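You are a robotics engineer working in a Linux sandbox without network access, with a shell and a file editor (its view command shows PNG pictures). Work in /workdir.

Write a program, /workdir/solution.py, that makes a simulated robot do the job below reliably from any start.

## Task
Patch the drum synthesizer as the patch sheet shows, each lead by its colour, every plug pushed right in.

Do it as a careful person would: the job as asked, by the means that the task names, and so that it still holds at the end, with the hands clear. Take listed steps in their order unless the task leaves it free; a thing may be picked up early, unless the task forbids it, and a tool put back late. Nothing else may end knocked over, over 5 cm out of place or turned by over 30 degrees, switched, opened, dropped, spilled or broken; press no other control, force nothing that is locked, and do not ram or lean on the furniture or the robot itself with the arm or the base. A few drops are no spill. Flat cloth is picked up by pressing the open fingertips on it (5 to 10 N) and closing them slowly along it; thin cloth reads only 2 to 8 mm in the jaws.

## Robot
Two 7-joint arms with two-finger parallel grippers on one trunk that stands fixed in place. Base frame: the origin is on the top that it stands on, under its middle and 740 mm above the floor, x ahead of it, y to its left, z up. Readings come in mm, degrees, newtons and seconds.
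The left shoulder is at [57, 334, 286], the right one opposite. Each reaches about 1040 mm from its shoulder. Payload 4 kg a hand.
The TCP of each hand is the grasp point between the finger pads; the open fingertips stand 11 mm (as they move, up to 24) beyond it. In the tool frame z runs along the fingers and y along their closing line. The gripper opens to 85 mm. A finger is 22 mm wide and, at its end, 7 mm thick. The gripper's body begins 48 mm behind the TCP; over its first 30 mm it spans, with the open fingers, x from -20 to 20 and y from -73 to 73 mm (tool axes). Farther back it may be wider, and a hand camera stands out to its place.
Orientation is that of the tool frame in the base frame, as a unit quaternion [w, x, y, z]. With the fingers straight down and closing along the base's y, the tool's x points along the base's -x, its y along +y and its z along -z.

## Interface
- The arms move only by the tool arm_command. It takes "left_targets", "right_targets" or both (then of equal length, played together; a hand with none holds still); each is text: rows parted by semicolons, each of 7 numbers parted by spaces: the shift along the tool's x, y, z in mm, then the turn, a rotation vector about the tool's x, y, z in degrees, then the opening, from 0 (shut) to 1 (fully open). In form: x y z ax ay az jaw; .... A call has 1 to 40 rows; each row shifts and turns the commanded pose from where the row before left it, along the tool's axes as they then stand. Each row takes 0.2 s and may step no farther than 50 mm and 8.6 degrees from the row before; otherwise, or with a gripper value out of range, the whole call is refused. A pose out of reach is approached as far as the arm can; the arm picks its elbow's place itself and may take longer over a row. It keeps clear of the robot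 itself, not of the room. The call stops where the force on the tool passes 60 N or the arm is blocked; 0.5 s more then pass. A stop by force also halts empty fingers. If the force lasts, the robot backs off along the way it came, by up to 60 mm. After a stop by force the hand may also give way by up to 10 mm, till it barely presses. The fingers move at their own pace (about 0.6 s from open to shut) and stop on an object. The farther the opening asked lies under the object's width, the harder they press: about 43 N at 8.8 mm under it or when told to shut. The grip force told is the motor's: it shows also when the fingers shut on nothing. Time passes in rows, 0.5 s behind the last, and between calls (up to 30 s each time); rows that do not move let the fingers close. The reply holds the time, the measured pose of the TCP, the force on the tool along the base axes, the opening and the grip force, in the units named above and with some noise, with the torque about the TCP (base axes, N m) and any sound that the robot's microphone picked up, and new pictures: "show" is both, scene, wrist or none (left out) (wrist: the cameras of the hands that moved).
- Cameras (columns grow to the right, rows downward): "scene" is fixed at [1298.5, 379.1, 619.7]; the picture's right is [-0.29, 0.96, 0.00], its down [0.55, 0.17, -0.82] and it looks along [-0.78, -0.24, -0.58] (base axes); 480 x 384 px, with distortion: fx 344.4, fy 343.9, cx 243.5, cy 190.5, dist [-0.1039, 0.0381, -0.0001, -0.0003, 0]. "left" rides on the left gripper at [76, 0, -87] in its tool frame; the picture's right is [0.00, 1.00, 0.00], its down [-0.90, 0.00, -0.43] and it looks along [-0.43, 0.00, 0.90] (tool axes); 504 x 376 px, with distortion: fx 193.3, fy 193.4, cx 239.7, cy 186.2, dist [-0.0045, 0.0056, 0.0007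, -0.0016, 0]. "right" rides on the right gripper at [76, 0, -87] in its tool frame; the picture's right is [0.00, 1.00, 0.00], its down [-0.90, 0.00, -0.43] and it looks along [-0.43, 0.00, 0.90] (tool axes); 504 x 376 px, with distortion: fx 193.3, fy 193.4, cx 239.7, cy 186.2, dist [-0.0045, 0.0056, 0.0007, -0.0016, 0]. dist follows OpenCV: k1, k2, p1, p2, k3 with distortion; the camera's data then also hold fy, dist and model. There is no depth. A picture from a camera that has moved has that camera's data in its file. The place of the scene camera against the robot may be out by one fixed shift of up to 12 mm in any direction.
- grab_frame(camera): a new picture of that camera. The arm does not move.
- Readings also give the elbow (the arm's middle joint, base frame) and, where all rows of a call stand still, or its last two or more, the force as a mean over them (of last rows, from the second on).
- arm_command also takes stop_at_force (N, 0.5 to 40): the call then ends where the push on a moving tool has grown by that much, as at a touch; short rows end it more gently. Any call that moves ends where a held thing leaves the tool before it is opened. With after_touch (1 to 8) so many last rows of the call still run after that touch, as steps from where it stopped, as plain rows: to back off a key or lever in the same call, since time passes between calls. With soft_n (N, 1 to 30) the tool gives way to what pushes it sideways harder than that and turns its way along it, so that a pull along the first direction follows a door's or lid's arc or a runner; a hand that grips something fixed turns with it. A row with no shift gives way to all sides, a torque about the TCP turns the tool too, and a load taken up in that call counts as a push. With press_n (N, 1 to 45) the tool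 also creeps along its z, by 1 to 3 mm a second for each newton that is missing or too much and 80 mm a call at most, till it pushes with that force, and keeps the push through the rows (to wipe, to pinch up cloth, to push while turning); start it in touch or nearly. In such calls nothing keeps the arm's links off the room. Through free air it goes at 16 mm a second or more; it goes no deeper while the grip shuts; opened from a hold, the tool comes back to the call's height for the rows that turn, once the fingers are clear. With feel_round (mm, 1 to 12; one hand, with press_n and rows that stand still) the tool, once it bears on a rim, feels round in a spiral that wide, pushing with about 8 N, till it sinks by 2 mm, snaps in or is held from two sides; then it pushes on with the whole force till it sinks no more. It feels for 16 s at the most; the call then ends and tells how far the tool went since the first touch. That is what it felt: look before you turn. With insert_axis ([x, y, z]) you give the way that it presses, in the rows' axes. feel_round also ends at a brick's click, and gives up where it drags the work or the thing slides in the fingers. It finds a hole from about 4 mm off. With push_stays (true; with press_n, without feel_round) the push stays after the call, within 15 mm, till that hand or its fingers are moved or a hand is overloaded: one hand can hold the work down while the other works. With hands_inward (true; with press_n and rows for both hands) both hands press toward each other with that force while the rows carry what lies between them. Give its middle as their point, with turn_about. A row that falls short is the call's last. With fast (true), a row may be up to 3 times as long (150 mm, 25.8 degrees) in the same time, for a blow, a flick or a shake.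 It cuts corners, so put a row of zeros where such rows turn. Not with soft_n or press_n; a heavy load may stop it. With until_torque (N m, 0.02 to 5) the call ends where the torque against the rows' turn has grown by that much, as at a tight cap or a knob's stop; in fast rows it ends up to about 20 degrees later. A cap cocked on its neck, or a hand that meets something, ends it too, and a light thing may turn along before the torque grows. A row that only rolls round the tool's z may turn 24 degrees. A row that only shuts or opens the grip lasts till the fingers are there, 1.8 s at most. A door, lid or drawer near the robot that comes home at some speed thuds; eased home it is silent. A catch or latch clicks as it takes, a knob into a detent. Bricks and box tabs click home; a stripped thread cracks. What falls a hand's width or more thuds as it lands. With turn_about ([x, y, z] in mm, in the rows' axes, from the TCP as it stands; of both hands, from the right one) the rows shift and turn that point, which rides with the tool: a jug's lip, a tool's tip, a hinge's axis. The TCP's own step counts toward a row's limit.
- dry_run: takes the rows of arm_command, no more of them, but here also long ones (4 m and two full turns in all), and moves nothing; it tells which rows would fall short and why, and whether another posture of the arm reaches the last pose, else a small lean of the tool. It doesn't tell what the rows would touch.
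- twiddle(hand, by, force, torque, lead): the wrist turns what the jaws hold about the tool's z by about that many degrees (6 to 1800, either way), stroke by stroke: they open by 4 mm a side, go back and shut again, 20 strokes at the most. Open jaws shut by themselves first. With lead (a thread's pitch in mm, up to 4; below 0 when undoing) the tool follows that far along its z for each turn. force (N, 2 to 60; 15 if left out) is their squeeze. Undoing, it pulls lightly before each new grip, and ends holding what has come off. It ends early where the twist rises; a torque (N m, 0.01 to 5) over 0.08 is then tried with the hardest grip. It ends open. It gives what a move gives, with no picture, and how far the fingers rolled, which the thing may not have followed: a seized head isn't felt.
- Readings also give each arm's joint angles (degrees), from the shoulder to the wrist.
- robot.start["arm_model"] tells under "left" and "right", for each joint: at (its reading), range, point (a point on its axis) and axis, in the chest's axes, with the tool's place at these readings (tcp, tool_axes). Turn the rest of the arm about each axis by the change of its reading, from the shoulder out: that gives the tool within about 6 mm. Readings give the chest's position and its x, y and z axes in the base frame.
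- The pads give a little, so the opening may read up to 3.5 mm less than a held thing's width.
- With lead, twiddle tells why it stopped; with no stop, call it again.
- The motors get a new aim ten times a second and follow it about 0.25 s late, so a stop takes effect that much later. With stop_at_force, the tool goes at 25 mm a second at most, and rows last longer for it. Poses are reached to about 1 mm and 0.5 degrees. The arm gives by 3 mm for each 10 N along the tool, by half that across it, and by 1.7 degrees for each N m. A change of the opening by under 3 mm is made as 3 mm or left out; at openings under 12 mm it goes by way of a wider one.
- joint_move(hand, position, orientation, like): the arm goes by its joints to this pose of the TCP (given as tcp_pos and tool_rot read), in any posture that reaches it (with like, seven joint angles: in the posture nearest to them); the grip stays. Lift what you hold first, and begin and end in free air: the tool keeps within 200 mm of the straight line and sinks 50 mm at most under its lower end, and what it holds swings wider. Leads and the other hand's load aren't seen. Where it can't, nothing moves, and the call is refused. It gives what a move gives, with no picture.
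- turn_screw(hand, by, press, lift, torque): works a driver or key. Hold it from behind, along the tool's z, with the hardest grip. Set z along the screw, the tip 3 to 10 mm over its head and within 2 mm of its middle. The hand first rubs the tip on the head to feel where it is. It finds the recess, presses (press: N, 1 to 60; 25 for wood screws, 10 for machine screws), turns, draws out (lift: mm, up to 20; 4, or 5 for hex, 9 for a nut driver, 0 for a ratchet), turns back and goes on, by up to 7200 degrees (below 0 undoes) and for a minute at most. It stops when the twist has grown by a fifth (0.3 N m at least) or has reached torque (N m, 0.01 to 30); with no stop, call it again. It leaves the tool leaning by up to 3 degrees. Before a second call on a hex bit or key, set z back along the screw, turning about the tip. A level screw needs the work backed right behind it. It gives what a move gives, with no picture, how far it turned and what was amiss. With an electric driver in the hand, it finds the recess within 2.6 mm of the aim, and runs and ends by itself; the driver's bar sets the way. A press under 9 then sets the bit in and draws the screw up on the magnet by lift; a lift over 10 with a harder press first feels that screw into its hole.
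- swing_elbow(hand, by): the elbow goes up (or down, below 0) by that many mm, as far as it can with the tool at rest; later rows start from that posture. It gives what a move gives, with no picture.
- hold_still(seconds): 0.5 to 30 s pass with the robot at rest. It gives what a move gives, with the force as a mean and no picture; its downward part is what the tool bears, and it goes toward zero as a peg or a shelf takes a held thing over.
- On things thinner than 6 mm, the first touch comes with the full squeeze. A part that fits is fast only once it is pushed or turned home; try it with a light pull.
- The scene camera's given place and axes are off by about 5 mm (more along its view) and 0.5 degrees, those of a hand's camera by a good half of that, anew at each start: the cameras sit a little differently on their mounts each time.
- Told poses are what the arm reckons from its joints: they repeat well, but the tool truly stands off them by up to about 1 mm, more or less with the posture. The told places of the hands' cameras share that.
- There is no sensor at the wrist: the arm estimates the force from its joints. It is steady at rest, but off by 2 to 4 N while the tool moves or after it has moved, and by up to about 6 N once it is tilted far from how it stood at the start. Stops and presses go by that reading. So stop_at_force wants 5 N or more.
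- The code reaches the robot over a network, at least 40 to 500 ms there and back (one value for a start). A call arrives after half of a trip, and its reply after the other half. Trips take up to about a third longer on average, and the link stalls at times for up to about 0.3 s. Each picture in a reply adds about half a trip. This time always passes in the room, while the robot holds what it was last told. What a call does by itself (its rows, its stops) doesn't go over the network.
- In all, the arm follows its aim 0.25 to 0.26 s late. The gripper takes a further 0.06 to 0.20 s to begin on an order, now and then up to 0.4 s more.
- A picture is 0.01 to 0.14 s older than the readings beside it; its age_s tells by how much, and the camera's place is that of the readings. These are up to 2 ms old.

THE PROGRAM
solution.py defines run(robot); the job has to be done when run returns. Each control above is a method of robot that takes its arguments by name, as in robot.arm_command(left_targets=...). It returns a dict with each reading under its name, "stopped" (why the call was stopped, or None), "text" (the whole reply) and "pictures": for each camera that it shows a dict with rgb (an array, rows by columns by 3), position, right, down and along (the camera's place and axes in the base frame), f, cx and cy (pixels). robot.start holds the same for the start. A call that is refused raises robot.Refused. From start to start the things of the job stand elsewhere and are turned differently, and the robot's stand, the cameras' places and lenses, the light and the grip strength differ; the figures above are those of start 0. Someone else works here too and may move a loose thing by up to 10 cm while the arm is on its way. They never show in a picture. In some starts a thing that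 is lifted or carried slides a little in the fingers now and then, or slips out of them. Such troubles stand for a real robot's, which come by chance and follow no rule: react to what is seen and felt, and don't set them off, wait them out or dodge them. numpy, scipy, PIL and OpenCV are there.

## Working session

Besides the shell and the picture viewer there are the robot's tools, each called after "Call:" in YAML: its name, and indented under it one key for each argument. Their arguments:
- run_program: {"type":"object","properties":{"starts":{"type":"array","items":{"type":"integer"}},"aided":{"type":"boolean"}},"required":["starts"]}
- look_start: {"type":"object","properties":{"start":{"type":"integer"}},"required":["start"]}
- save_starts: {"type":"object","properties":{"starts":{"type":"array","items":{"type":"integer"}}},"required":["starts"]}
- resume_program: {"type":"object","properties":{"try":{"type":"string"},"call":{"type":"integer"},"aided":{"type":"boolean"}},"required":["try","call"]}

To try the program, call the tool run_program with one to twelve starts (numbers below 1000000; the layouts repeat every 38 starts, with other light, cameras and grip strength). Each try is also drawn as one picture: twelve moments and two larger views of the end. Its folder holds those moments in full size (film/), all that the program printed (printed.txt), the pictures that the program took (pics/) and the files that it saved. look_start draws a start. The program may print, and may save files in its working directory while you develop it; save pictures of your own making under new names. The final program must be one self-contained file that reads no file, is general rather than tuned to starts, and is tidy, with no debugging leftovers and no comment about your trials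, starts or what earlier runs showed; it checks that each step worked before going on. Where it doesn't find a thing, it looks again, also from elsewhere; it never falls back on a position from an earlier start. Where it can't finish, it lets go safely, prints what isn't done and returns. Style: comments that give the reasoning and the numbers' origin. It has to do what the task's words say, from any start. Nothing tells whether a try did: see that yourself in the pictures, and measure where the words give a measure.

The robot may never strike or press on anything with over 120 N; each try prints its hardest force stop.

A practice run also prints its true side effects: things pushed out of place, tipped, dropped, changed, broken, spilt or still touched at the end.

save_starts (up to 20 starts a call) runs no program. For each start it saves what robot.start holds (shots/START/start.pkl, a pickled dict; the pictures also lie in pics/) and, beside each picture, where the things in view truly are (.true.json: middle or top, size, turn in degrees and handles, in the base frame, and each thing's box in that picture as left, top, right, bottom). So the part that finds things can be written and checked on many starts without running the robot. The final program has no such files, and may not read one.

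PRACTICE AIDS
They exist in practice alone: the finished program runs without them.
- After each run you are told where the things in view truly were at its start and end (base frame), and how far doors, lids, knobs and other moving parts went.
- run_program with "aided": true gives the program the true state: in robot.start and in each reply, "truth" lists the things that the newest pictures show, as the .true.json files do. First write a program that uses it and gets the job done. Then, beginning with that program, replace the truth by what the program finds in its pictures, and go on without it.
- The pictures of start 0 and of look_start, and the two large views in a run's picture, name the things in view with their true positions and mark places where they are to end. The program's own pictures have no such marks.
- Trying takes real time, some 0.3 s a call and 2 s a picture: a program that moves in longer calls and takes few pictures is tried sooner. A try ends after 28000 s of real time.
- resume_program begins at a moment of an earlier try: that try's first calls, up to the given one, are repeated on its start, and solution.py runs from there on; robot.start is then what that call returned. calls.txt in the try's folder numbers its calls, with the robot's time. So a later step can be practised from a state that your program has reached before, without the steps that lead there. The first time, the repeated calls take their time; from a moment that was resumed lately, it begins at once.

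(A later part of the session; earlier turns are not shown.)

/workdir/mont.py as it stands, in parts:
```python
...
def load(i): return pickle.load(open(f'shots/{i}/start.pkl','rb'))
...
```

View /workdir/v/s0_left.png

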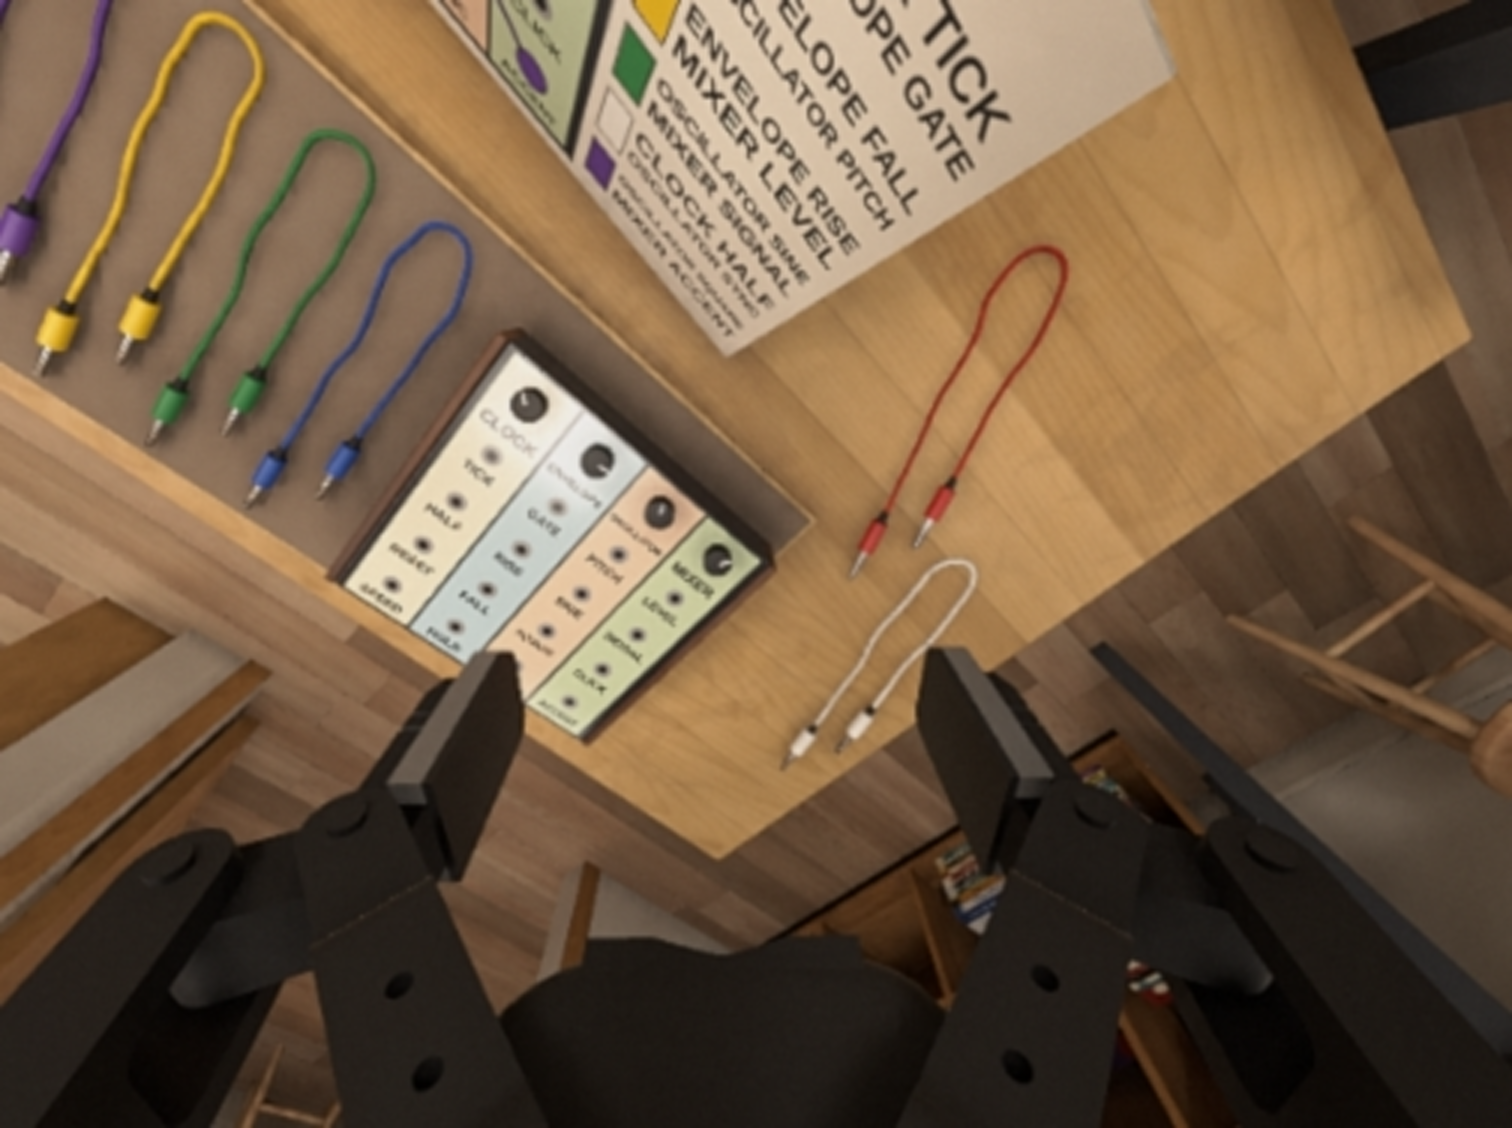

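View /workdir/v/m0.png

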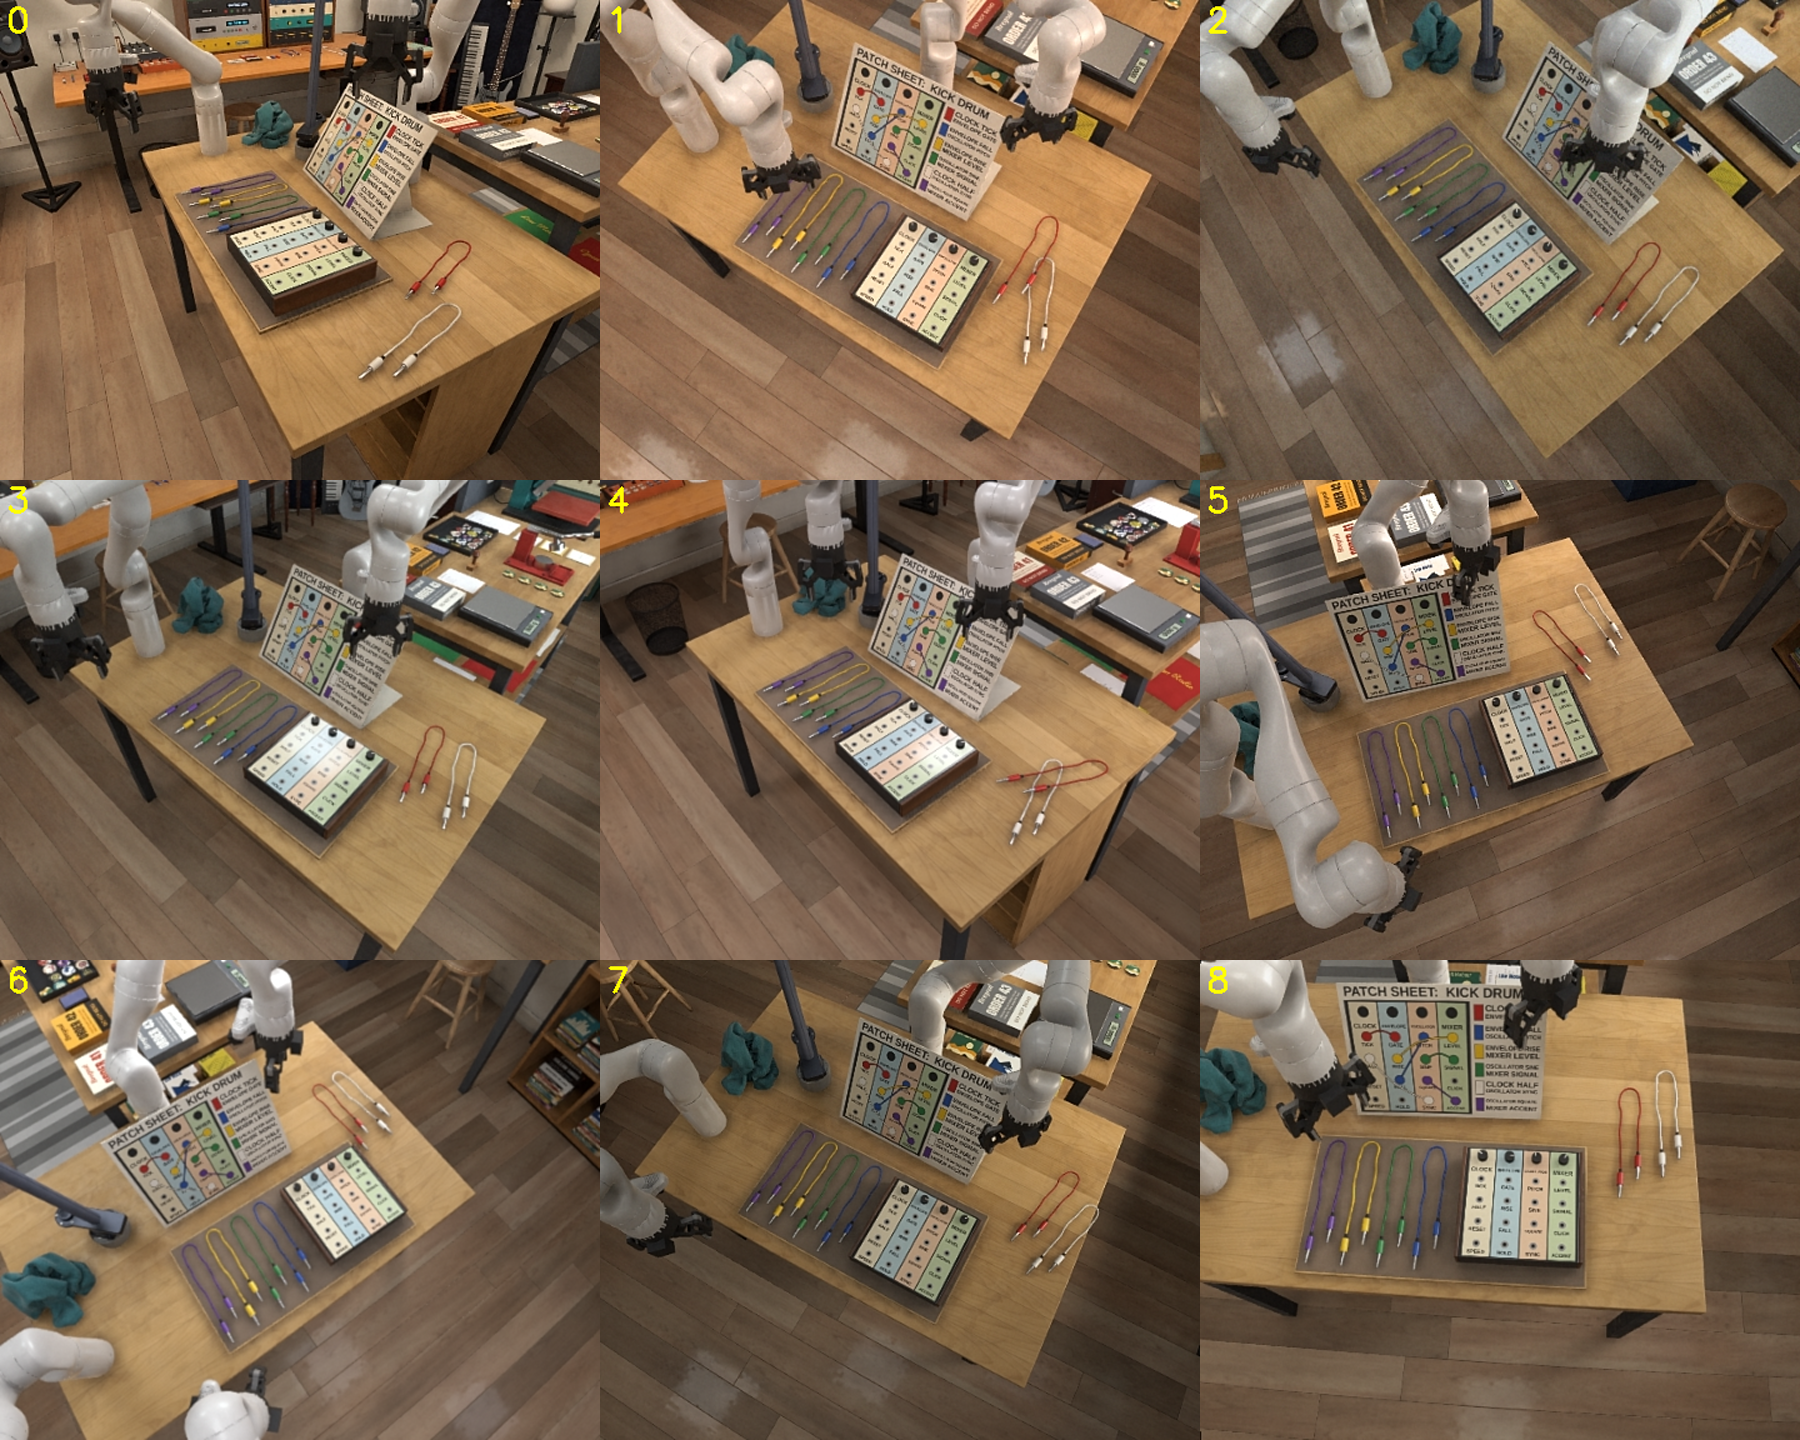

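View /workdir/v/m9.png

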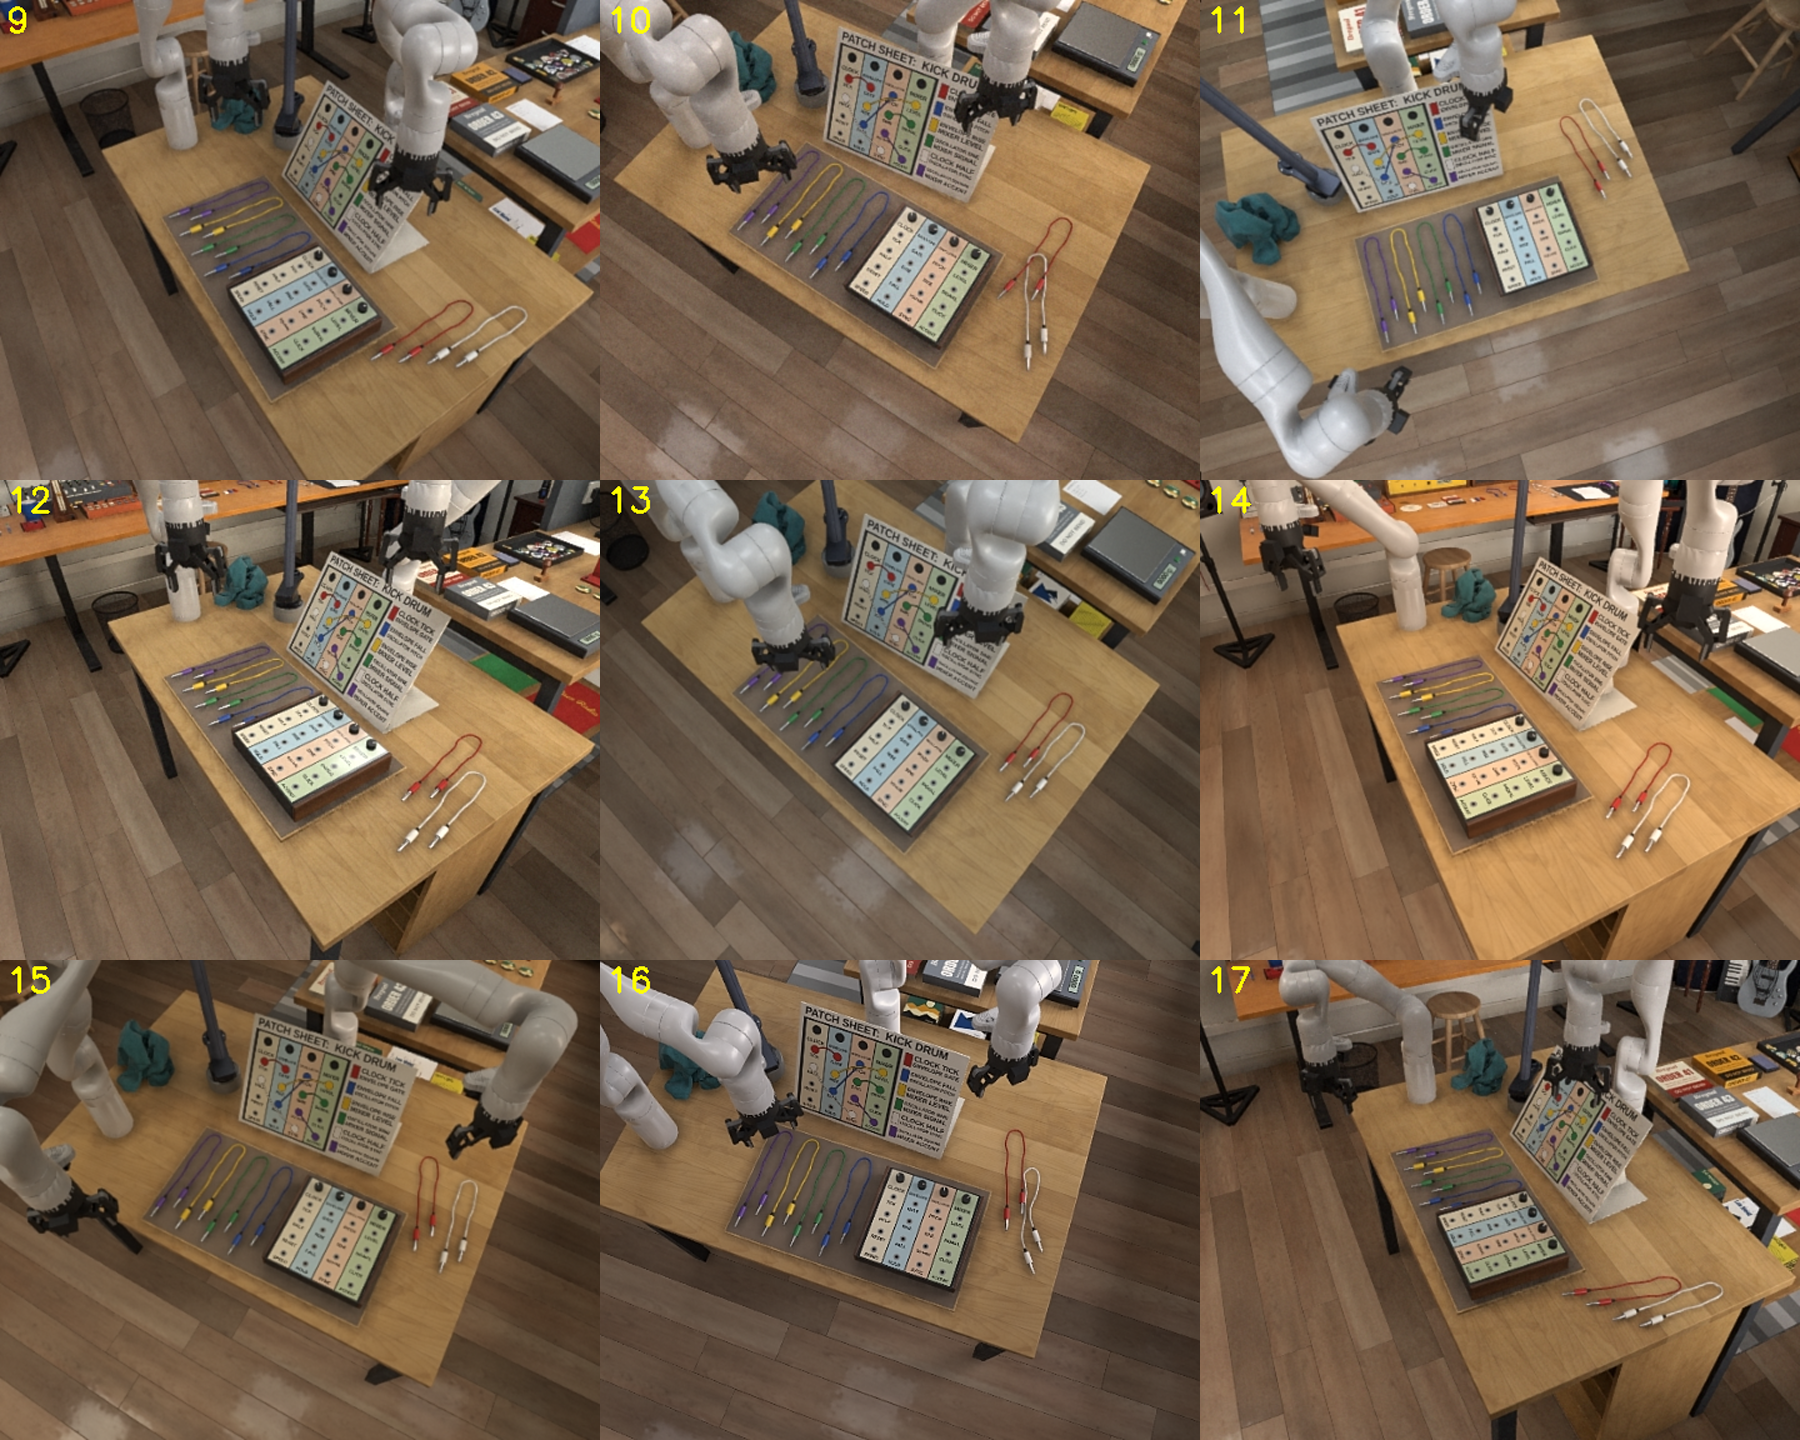

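View /workdir/v/m18.png

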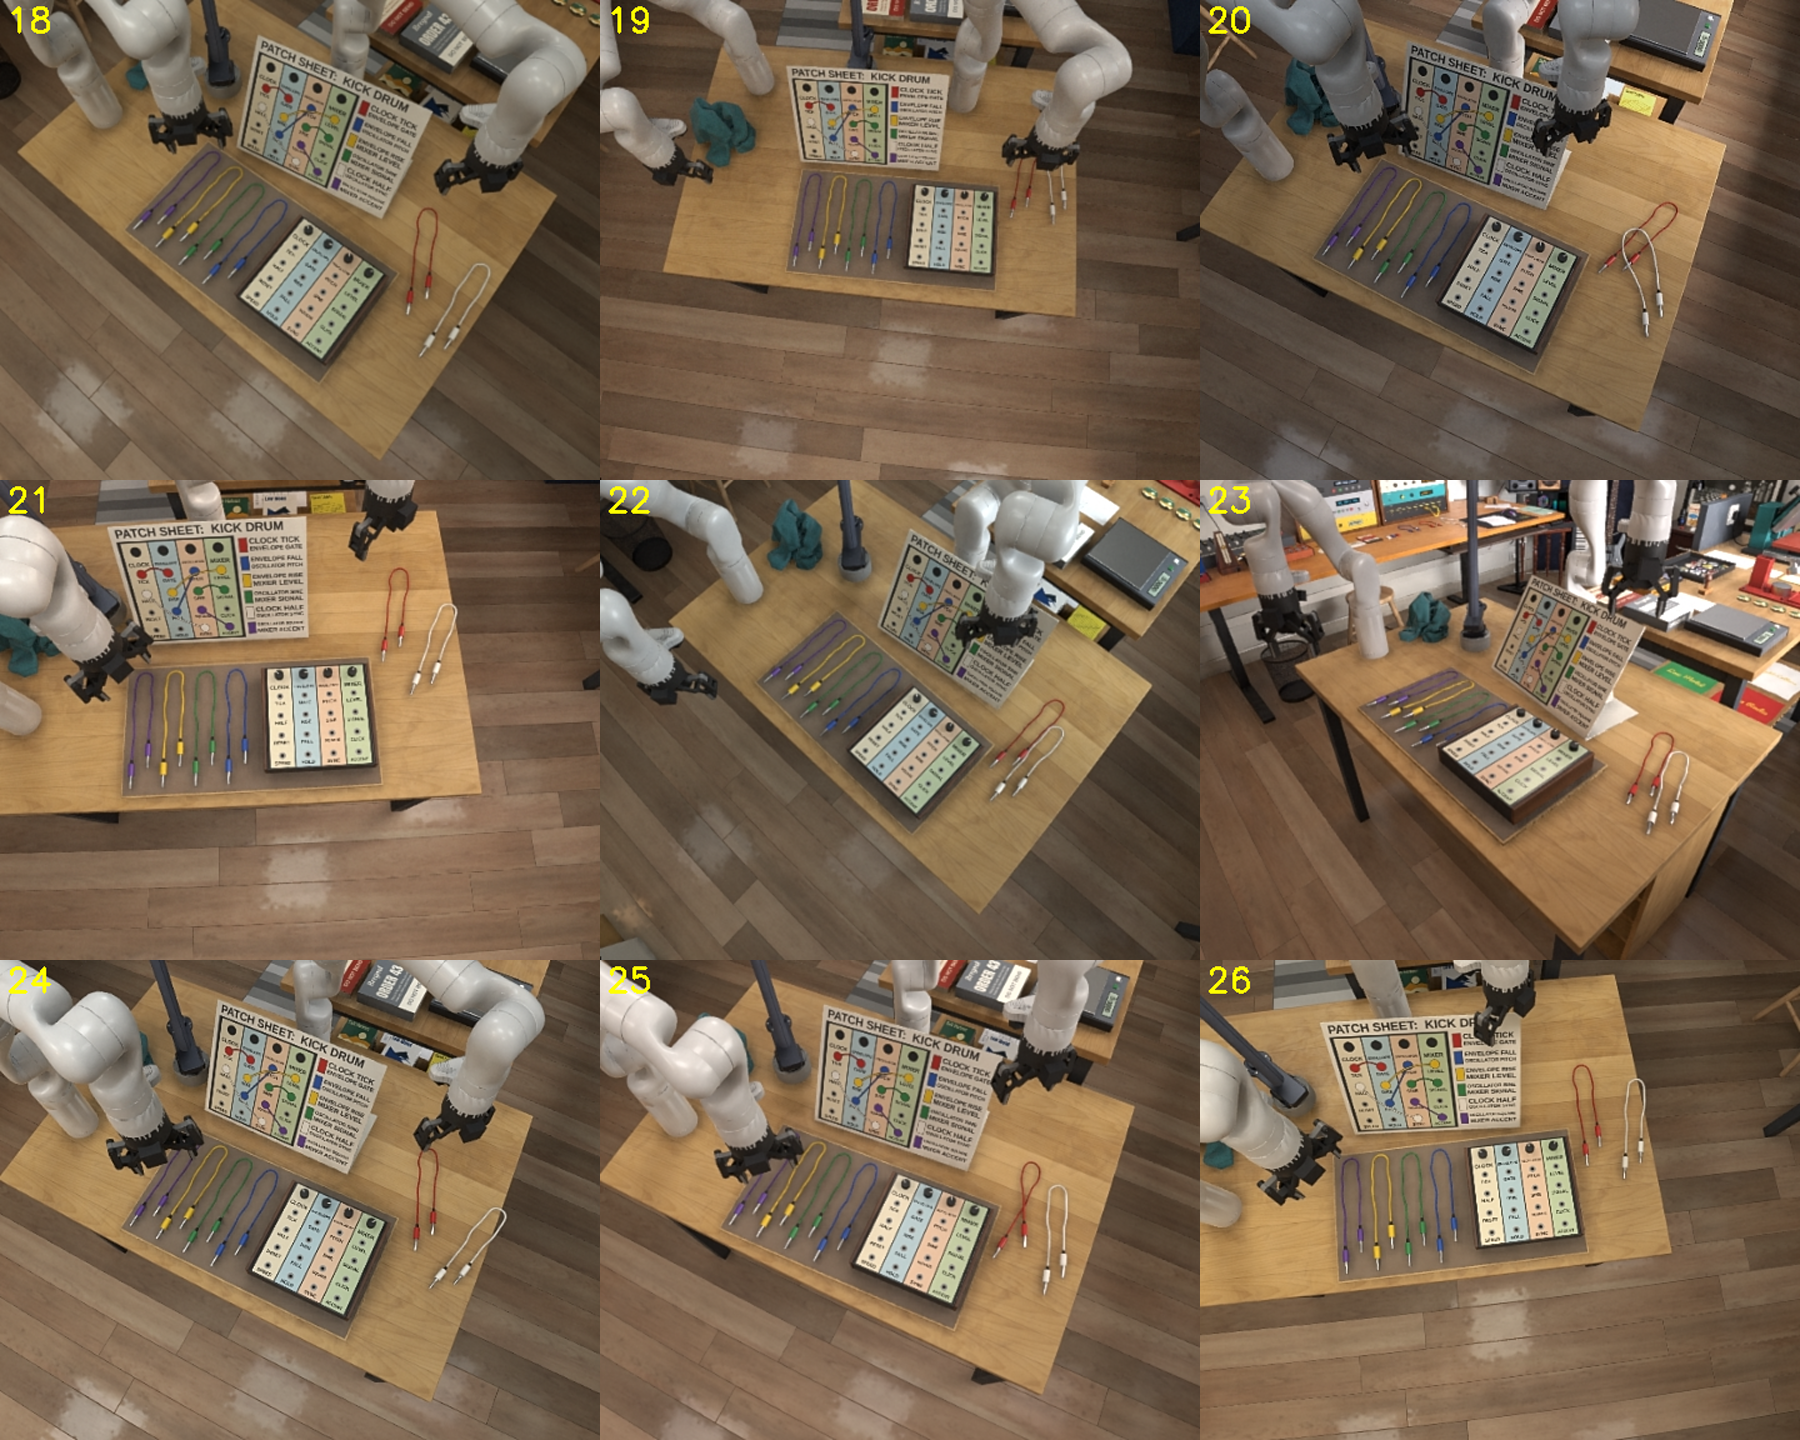

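View /workdir/v/m27.png

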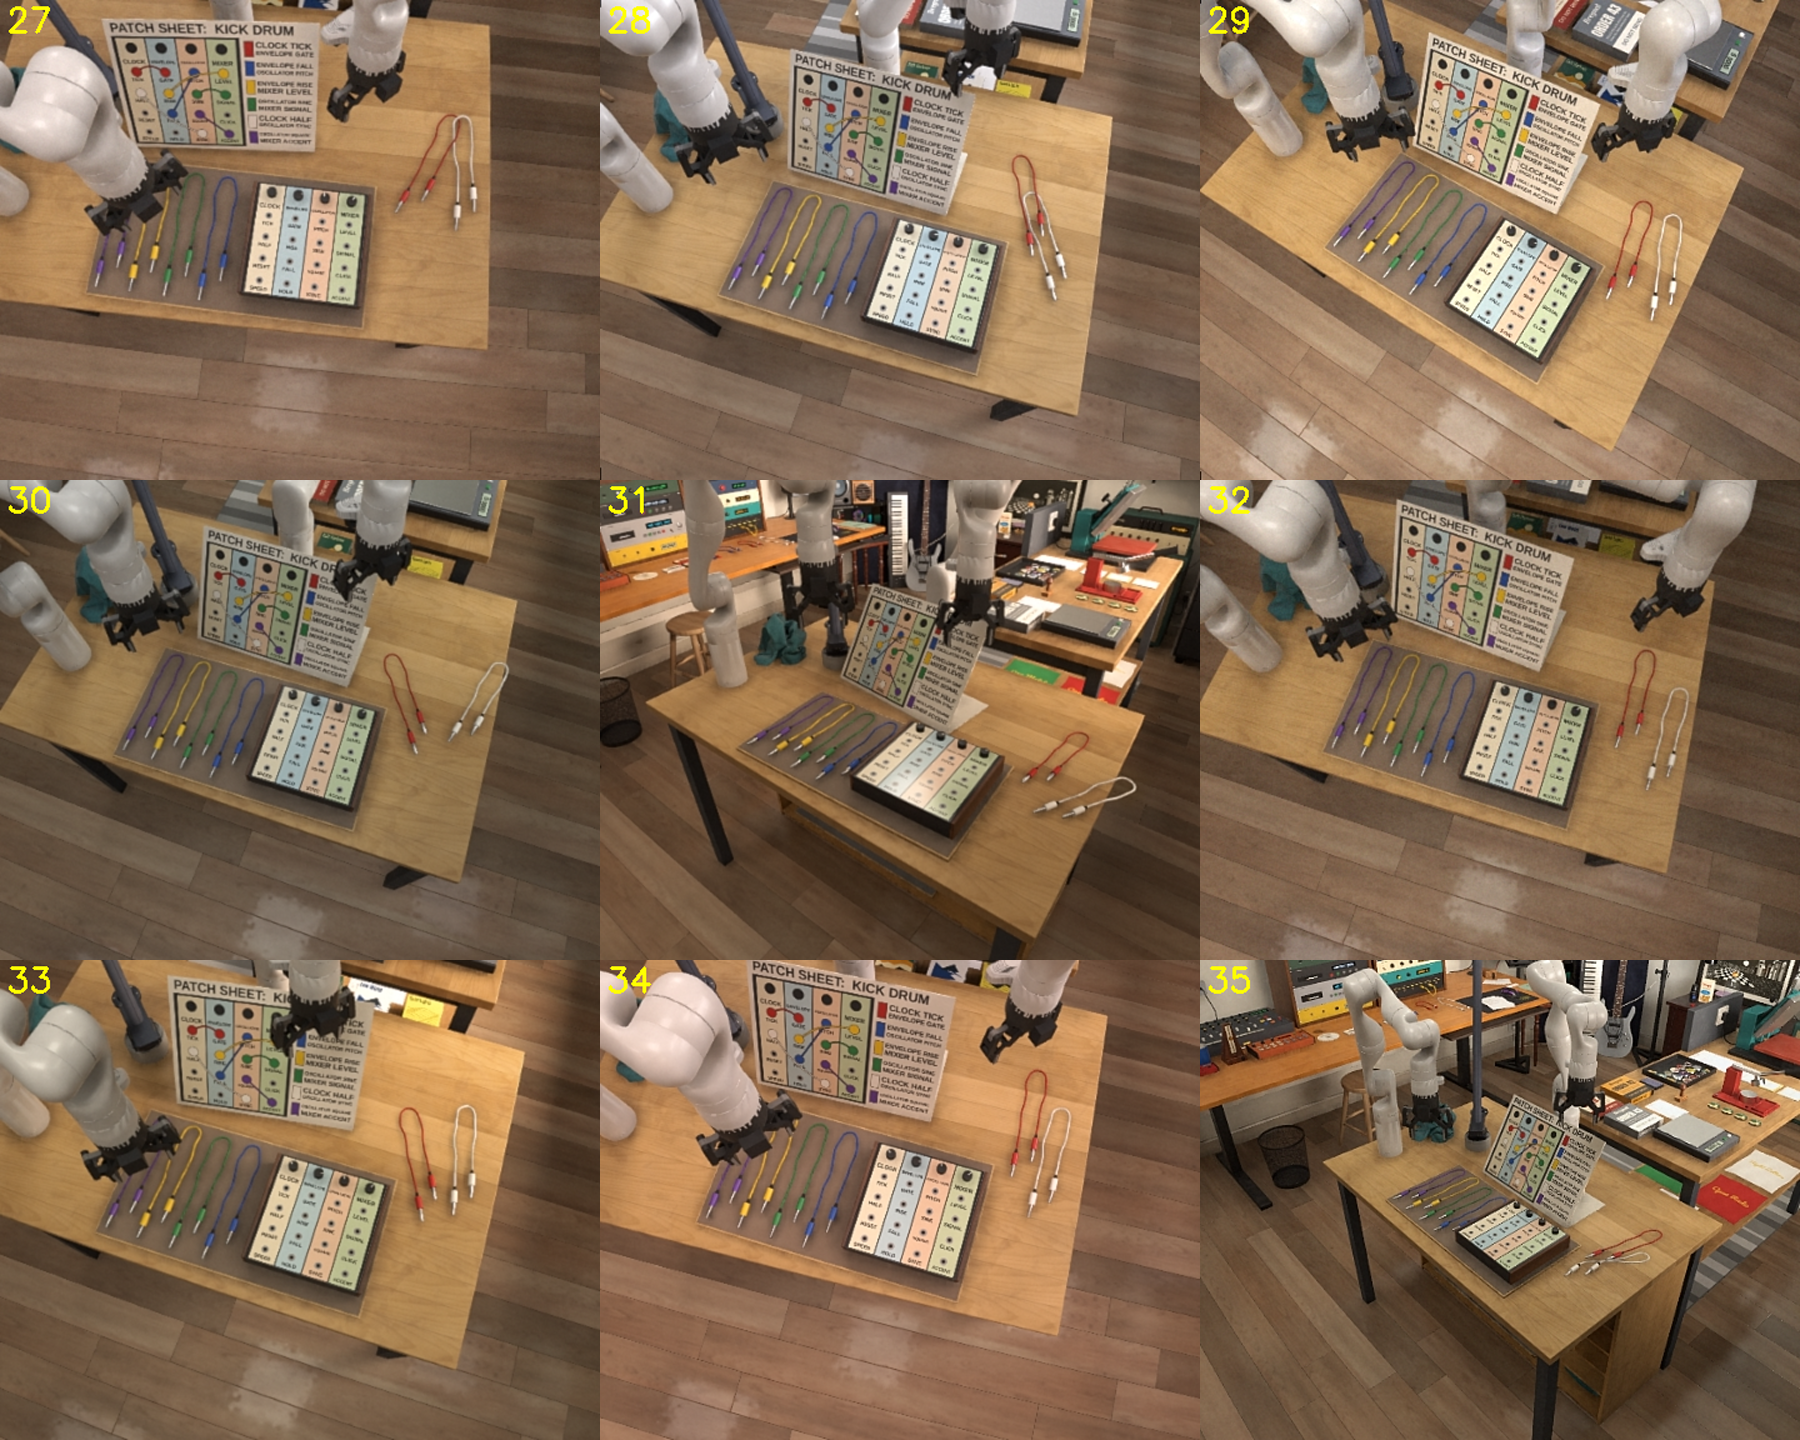

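```bash
cd /workdir; cat > tr.py <<'E'
import json,pickle,numpy as np
names=set()
for i in range(38):
    s=pickle.load(open(f'shots/{i}/start.pkl','rb'))
    T={}
    for c in ('scene','left','right'):
        for t in json.load(open(f'shots/{i}/pics/000_{c}.true.json'))['things']:
            names.add(t['name'])
            if t['name']=='synth lead plug': T[tuple(t['centre'])]=t
    P=sorted(T.values(),key=lambda t:t['centre'][1])
    print(i,'L',s['left_tcp_pos'],s['left_tool_rot'],'R',s['right_tcp_pos'],'sh',[round(v) for v in s['arm_model']['left']['point'][0]],[round(v) for v in s['arm_model']['right']['point'][0]],s['chest position'])
    print('    ',' '.join('%d,%d,%d/%d'%(*t['centre'],t['yaw'])+('' if t['tilt']==90 else 't%d'%t['tilt']) for t in P))
print(names)
E
python3 tr.py; python3 -c "
import pickle,cv2
s=pickle.load(open('shots/21/start.pkl','rb'))
im=s['pictures']['scene']['rgb'][20:260,70:400,::-1]
cv2.imwrite('v/a.png',cv2.resize(im,None,fx=5,fy=5,interpolation=cv2.INTER_CUBIC))"
```

```text
0 L [465.5, 280.8, 367.2] [0.0, 0.0, 1.0, 0.0] R [499.0, -335.6, 244.0] sh [60, 330, -128] [60, -330, -128] [0.0, -0.1, 286.0]
     422,-184,18/47 473,-129,18/47 414,-125,18/47 524,-75,18/47 465,-70,18/47 517,-15,18/47 817,359,7/61 593,407,7/69 795,415,7/61 564,459,7/69
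1 L [464.5, 421.7, 345.7] [0.0, 0.0, 1.0, 0.001] R [452.4, -81.9, 321.3] sh [60, 330, -128] [60, -330, -128] [-0.1, -0.1, 285.7]
     433,-168,18/46 485,-114,18/46 426,-109,18/46 537,-60,18/46 478,-55,18/46 530,-1,18/46 664,346,7/43 813,367,7/69 792,417,7/67 656,421,11/43t89
2 L [458.8, 292.2, 315.3] [0.001, 0.001, 1.0, 0.0] R [499.6, -335.3, 244.7] sh [60, 330, -128] [60, -330, -128] [0.0, -0.1, 286.0]
     418,-198,18/47 469,-143,18/47 410,-139,18/47 520,-88,18/47 461,-84,18/47 512,-29,18/47 664,359,7/59 644,415,7/59 703,439,7/54 688,497,7/54
3 L [460.3, 289.6, 284.6] [0.001, 0.0, 1.0, 0.0] R [499.1, -335.5, 284.5] sh [60, 330, -128] [60, -330, -128] [0.2, 0.0, 285.8]
     419,-174,18/46 472,-120,18/46 413,-115,18/46 524,-66,18/46 465,-61,18/46 518,-7,18/46 647,367,7/59 627,423,7/59 723,448,7/64 699,502,7/64
4 L [444.5, 311.5, 294.2] [-0.001, 0.001, 1.0, -0.001] R [373.5, -45.9, 335.3] sh [60, 330, -128] [60, -330, -128] [0.0, -0.2, 285.7]
     401,-190,18/45 454,-137,18/45 396,-130,18/44 508,-85,18/45 449,-78,18/44 503,-25,18/44 622,389,7/17t88 773,393,7/67 745,445,7/67 649,449,8/18
5 L [370.4, 272.6, 338.6] [0.002, 0.001, 1.0, 0.001] R [499.1, -335.3, 244.3] sh [60, 330, -128] [60, -330, -128] [-0.1, 0.2, 285.7]
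     404,-187,18/42 459,-136,18/42 401,-127,18/42 515,-86,18/42 456,-77,18/42 512,-26,18/42 644,359,7/59 624,415,7/59 697,475,7/48 688,534,7/48
6 L [424.7, 339.0, 337.4] [0.0, 0.0, 1.0, 0.001] R [498.6, -335.3, 243.8] sh [60, 330, -128] [60, -330, -128] [0.1, -0.0, 285.9]
     430,-155,18/44 485,-103,18/44 426,-95,18/43 539,-52,18/44 481,-44,18/43 535,8,18/43 648,382,7/46 641,441,7/46 712,448,7/50 702,507,7/50
7 L [487.5, 365.8, 272.1] [0.0, 0.0, 1.0, 0.0] R [499.2, -335.7, 271.8] sh [60, 330, -128] [60, -330, -128] [0.0, 0.1, 285.7]
     399,-194,18/45 453,-142,18/45 394,-135,18/44 506,-89,18/45 447,-82,18/44 501,-30,18/44 630,404,7/31 726,410,7/28 639,463,7/31 737,468,7/28
8 L [459.9, 290.4, 361.2] [0.001, -0.001, 1.0, 0.0] R [372.2, -56.9, 355.7] sh [60, 330, -128] [60, -330, -128] [0.0, -0.0, 285.9]
     412,-193,18/45 465,-140,18/45 406,-134,18/45 518,-86,18/45 459,-80,18/45 512,-27,18/45 683,343,7/42 680,402,7/42 712,448,7/45 706,507,7/45
9 L [525.8, 340.8, 285.9] [0.0, 0.0, 1.0, -0.001] R [375.2, -24.8, 334.1] sh [60, 330, -128] [60, -330, -128] [0.3, -0.1, 285.8]
     436,-160,18/43 491,-109,18/43 432,-101,18/43 546,-58,18/43 487,-50,18/43 542,2,18/43 682,348,7/45 677,407,7/45 672,465,7/43 668,524,7/43
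10 L [428.4, 335.6, 313.6] [0.001, 0.0, 1.0, 0.001] R [447.3, -107.3, 296.3] sh [60, 330, -128] [60, -330, -128] [0.0, -0.2, 285.9]
     418,-165,18/44 472,-112,18/44 413,-105,18/44 526,-60,18/44 467,-53,18/44 521,-1,18/44 828,351,7/72 670,352,7/33t85 803,398,7/73 687,423,7/45t89
11 L [392.1, 240.2, 343.9] [0.0, 0.0, 1.0, 0.0] R [498.3, -335.9, 244.0] sh [60, 330, -128] [60, -330, -128] [-0.1, -0.0, 285.7]
     407,-197,18/47 458,-142,18/47 399,-137,18/47 510,-87,18/47 451,-83,18/47 502,-28,18/47 676,365,7/55 660,423,7/55 711,459,7/59 691,515,7/59
12 L [416.5, 348.8, 342.8] [0.0, -0.001, 1.0, 0.0] R [449.8, -99.2, 302.1] sh [60, 330, -128] [60, -330, -128] [-0.2, 0.1, 285.8]
     439,-150,18/45 492,-97,18/45 433,-90,18/45 545,-43,18/45 486,-37,18/45 539,16,18/45 779,400,7/57 661,403,7/57 761,457,7/57 643,460,7/57
13 L [468.2, 277.8, 354.9] [0.002, 0.0, 1.0, 0.0] R [457.2, -48.2, 274.1] sh [60, 330, -128] [60, -330, -128] [-0.1, -0.1, 285.9]
     426,-183,18/45 479,-130,18/45 420,-124,18/45 532,-77,18/45 474,-71,18/45 527,-18,18/45 612,397,7/46 685,402,7/43 605,456,7/46 682,462,7/43
14 L [497.5, 459.0, 330.2] [0.0, 0.001, 1.0, 0.001] R [499.3, -335.9, 330.3] sh [60, 330, -128] [60, -330, -128] [0.1, 0.0, 285.6]
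     430,-166,18/45 483,-114,18/45 425,-107,18/45 537,-61,18/45 478,-54,18/45 532,-2,18/45 610,417,7/73 697,452,7/71 578,467,7/73 666,503,7/71
15 L [558.9, 438.1, 268.9] [0.0, -0.001, 1.0, 0.0] R [498.9, -335.3, 269.9] sh [60, 330, -128] [60, -330, -128] [0.1, 0.1, 285.9]
     411,-196,18/46 463,-142,18/46 404,-137,18/46 515,-88,18/46 456,-83,18/46 508,-29,18/46 630,340,7/61 705,380,7/52 608,396,7/61 692,438,7/52
16 L [479.5, 403.7, 352.5] [0.0, 0.0, 1.0, 0.0] R [372.3, -54.8, 336.7] sh [60, 330, -128] [60, -330, -128] [-0.1, -0.0, 285.7]
     429,-160,18/45 482,-107,18/45 423,-101,18/45 535,-54,18/45 476,-48,18/45 529,6,18/45 790,377,7/80 668,382,7/59 752,423,7/80 648,438,7/59
17 L [386.2, 249.4, 336.6] [0.0, 0.0, 1.0, 0.0] R [499.2, -335.3, 244.6] sh [60, 330, -128] [60, -330, -128] [-0.1, 0.1, 285.8]
     406,-178,18/43 461,-127,18/43 403,-118,18/43 516,-76,18/43 458,-67,18/43 512,-16,18/43 660,354,7/31 668,413,7/31 682,473,7/43 678,533,7/43
18 L [517.5, 473.0, 290.4] [0.002, -0.003, 1.0, -0.002] R [375.4, -25.3, 292.8] sh [60, 330, -128] [60, -330, -128] [0.0, 0.1, 285.8]
     446,-160,18/47 498,-106,18/47 439,-101,18/46 550,-51,18/47 491,-46,18/46 542,8,18/46 664,397,7/72 767,419,7/48 632,447,7/72 758,478,7/48
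19 L [429.6, 456.7, 358.4] [0.001, 0.0, 1.0, 0.0] R [499.1, -335.3, 245.0] sh [60, 330, -128] [60, -330, -128] [-0.0, -0.2, 285.8]
     618,-33,18/91 572,4,18/91 617,42,18/91 571,79,18/91 616,117,18/91 570,154,18/91 408,504,7/81 369,548,7/81 414,624,7/95 365,658,7/95
20 L [448.2, 306.5, 302.3] [0.0, 0.001, 1.0, 0.0] R [374.7, -34.2, 335.9] sh [60, 330, -128] [60, -330, -128] [-0.1, -0.1, 285.7]
     401,-186,18/42 456,-136,18/42 398,-127,18/42 512,-85,18/42 453,-76,18/42 509,-26,18/42 626,374,7/24 789,395,7/68 642,431,7/24 761,447,7/68
21 L [500.5, 411.2, 331.9] [0.001, 0.0, 1.0, 0.0] R [365.0, -91.5, 343.0] sh [60, 330, -128] [60, -330, -128] [0.1, -0.1, 285.9]
     424,-184,18/45 477,-131,18/45 418,-125,18/45 530,-77,18/45 471,-72,18/45 524,-18,18/45 710,380,7/20 598,398,7/33 730,436,7/20 605,457,7/33
22 L [455.3, 296.6, 334.4] [0.0, 0.0, 1.0, 0.0] R [499.1, -335.4, 244.6] sh [60, 330, -128] [60, -330, -128] [0.0, -0.1, 285.9]
     408,-179,18/44 462,-127,18/44 403,-120,18/44 516,-75,18/44 458,-68,18/44 512,-16,18/44 705,352,7/48 621,363,7/42 696,411,7/48 619,423,7/42
23 L [480.1, 392.9, 340.7] [0.0, -0.001, 1.0, 0.0] R [498.7, -335.4, 243.8] sh [60, 330, -128] [60, -330, -128] [-0.1, 0.1, 285.7]
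     416,-175,18/45 469,-122,18/45 411,-115,18/45 523,-69,18/45 464,-62,18/45 517,-9,18/45 663,407,7/64 740,433,7/67 638,461,7/64 712,486,7/67
24 L [534.4, 435.0, 279.4] [0.0, -0.001, 1.0, 0.0] R [453.4, -79.1, 362.8] sh [60, 330, -128] [60, -330, -128] [-0.1, -0.2, 285.8]
     428,-175,18/46 481,-122,18/46 422,-116,18/45 533,-68,18/46 474,-62,18/45 527,-9,18/45 644,390,7/62 751,399,7/29 620,445,7/62 761,457,7/29
25 L [492.0, 388.3, 348.0] [-0.001, 0.001, 1.0, 0.0] R [448.9, -99.0, 280.0] sh [60, 330, -128] [60, -330, -128] [-0.1, -0.1, 285.7]
     432,-178,18/47 483,-124,18/47 424,-119,18/47 534,-69,18/47 475,-64,18/47 526,-10,18/47 668,323,7/-142t91 777,388,7/57 660,389,7/-115 758,442,7/61
26 L [427.5, 335.4, 331.3] [0.001, 0.002, 1.0, 0.0] R [362.7, -98.0, 353.6] sh [60, 330, -128] [60, -330, -128] [-0.0, 0.1, 285.8]
     448,-170,18/45 501,-117,18/45 442,-111,18/45 554,-63,18/45 495,-57,18/45 547,-4,18/45 682,346,7/43 779,379,7/31 679,406,7/43 787,438,7/31
27 L [499.8, 314.9, 304.6] [0.0, 0.001, 1.0, 0.0] R [453.5, -75.0, 373.4] sh [60, 330, -128] [60, -330, -128] [0.2, -0.0, 285.7]
     400,-207,18/44 454,-155,18/44 396,-148,18/44 509,-104,18/44 450,-96,18/44 504,-44,18/44 637,354,7/21 653,416,7/22 741,422,7/43 734,482,7/49
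28 L [407.1, 359.8, 353.3] [0.001, 0.0, 1.0, 0.0] R [364.7, -92.4, 355.0] sh [60, 330, -128] [60, -330, -128] [-0.1, 0.1, 285.8]
     430,-169,18/44 484,-117,18/44 425,-109,18/44 538,-65,18/44 479,-57,18/44 533,-5,18/44 743,391,7/69 631,412,7/64 712,443,7/69 601,465,7/62t87
29 L [475.1, 409.3, 306.4] [0.0, 0.0, 1.0, 0.0] R [374.0, -40.5, 325.4] sh [60, 330, -128] [60, -330, -128] [0.1, 0.0, 285.8]
     433,-152,18/44 486,-100,18/44 428,-93,18/44 540,-47,18/44 481,-40,18/44 535,12,18/44 654,384,7/54 638,442,7/54 724,465,7/62 701,520,7/62
30 L [455.0, 297.8, 373.9] [0.001, -0.001, 1.0, 0.0] R [363.5, -97.4, 351.0] sh [60, 330, -128] [60, -330, -128] [0.2, -0.1, 285.7]
     413,-209,18/47 465,-154,18/47 406,-150,18/46 517,-100,18/47 458,-95,18/46 510,-41,18/46 666,348,7/77 630,395,7/77 689,455,7/30 699,514,7/30
31 L [463.4, 285.2, 279.2] [0.001, 0.0, 1.0, 0.0] R [375.3, -28.8, 300.0] sh [60, 330, -128] [60, -330, -128] [-0.0, -0.1, 285.9]
     448,-162,18/47 499,-107,18/47 440,-103,18/47 550,-52,18/47 491,-48,18/47 542,7,18/47 726,407,7/16 623,411,7/37 750,462,7/16 625,471,7/37
32 L [551.7, 457.7, 273.8] [0.001, 0.001, 1.0, 0.001] R [368.5, -74.7, 333.4] sh [60, 330, -128] [60, -330, -128] [0.0, -0.0, 285.7]
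     416,-181,18/44 470,-129,18/44 411,-122,18/44 524,-77,18/44 465,-70,18/44 519,-17,18/44 677,354,7/43 797,362,7/41 673,413,7/43 796,422,7/41
33 L [381.2, 257.1, 332.0] [0.0, 0.0, 1.0, 0.001] R [451.6, -90.3, 305.3] sh [60, 330, -128] [60, -330, -128] [0.1, -0.1, 285.7]
     432,-173,18/46 484,-119,18/46 425,-113,18/46 537,-65,18/46 478,-60,18/46 530,-6,18/46 665,382,7/70 635,434,7/70 688,458,7/55 672,515,7/55
34 L [490.3, 432.7, 285.3] [0.0, 0.0, 1.0, 0.0] R [458.3, -35.0, 360.7] sh [60, 330, -128] [60, -330, -128] [-0.0, 0.0, 285.8]
     422,-165,18/42 477,-115,18/42 419,-106,18/42 533,-64,18/42 475,-55,18/42 530,-5,18/42 729,389,7/42 631,407,7/45 726,448,7/42 626,467,7/45
35 L [423.8, 341.0, 358.8] [0.001, 0.002, 1.0, 0.0] R [450.1, -94.8, 307.5] sh [60, 330, -128] [60, -330, -128] [0.1, -0.2, 285.8]
     413,-171,18/45 465,-117,18/45 407,-111,18/45 518,-64,18/45 459,-58,18/45 512,-5,18/45 682,340,7/48 673,399,7/48 608,409,7/33 614,469,7/33t91
36 L [436.3, 406.5, 306.5] [0.0, 0.0, 1.0, 0.0] R [498.8, -335.3, 305.9] sh [60, 330, -128] [60, -330, -128] [-0.2, 0.1, 285.8]
     430,-155,18/45 483,-102,18/45 424,-96,18/45 536,-49,18/45 477,-43,18/45 530,11,18/45 623,405,7/-126 698,465,7/53 592,496,7/-82 684,515,7/53
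37 L [404.3, 219.5, 365.1] [0.0, 0.0, 1.0, 0.0] R [499.3, -335.6, 244.3] sh [60, 330, -128] [60, -330, -128] [-0.1, -0.1, 285.7]
     382,-205,18/45 435,-151,18/45 376,-145,18/45 487,-98,18/45 429,-92,18/45 481,-38,18/45 812,302,7/46 608,355,7/63 806,361,7/46 584,410,7/63
{'synth lead plug', 'synth lead'}
```

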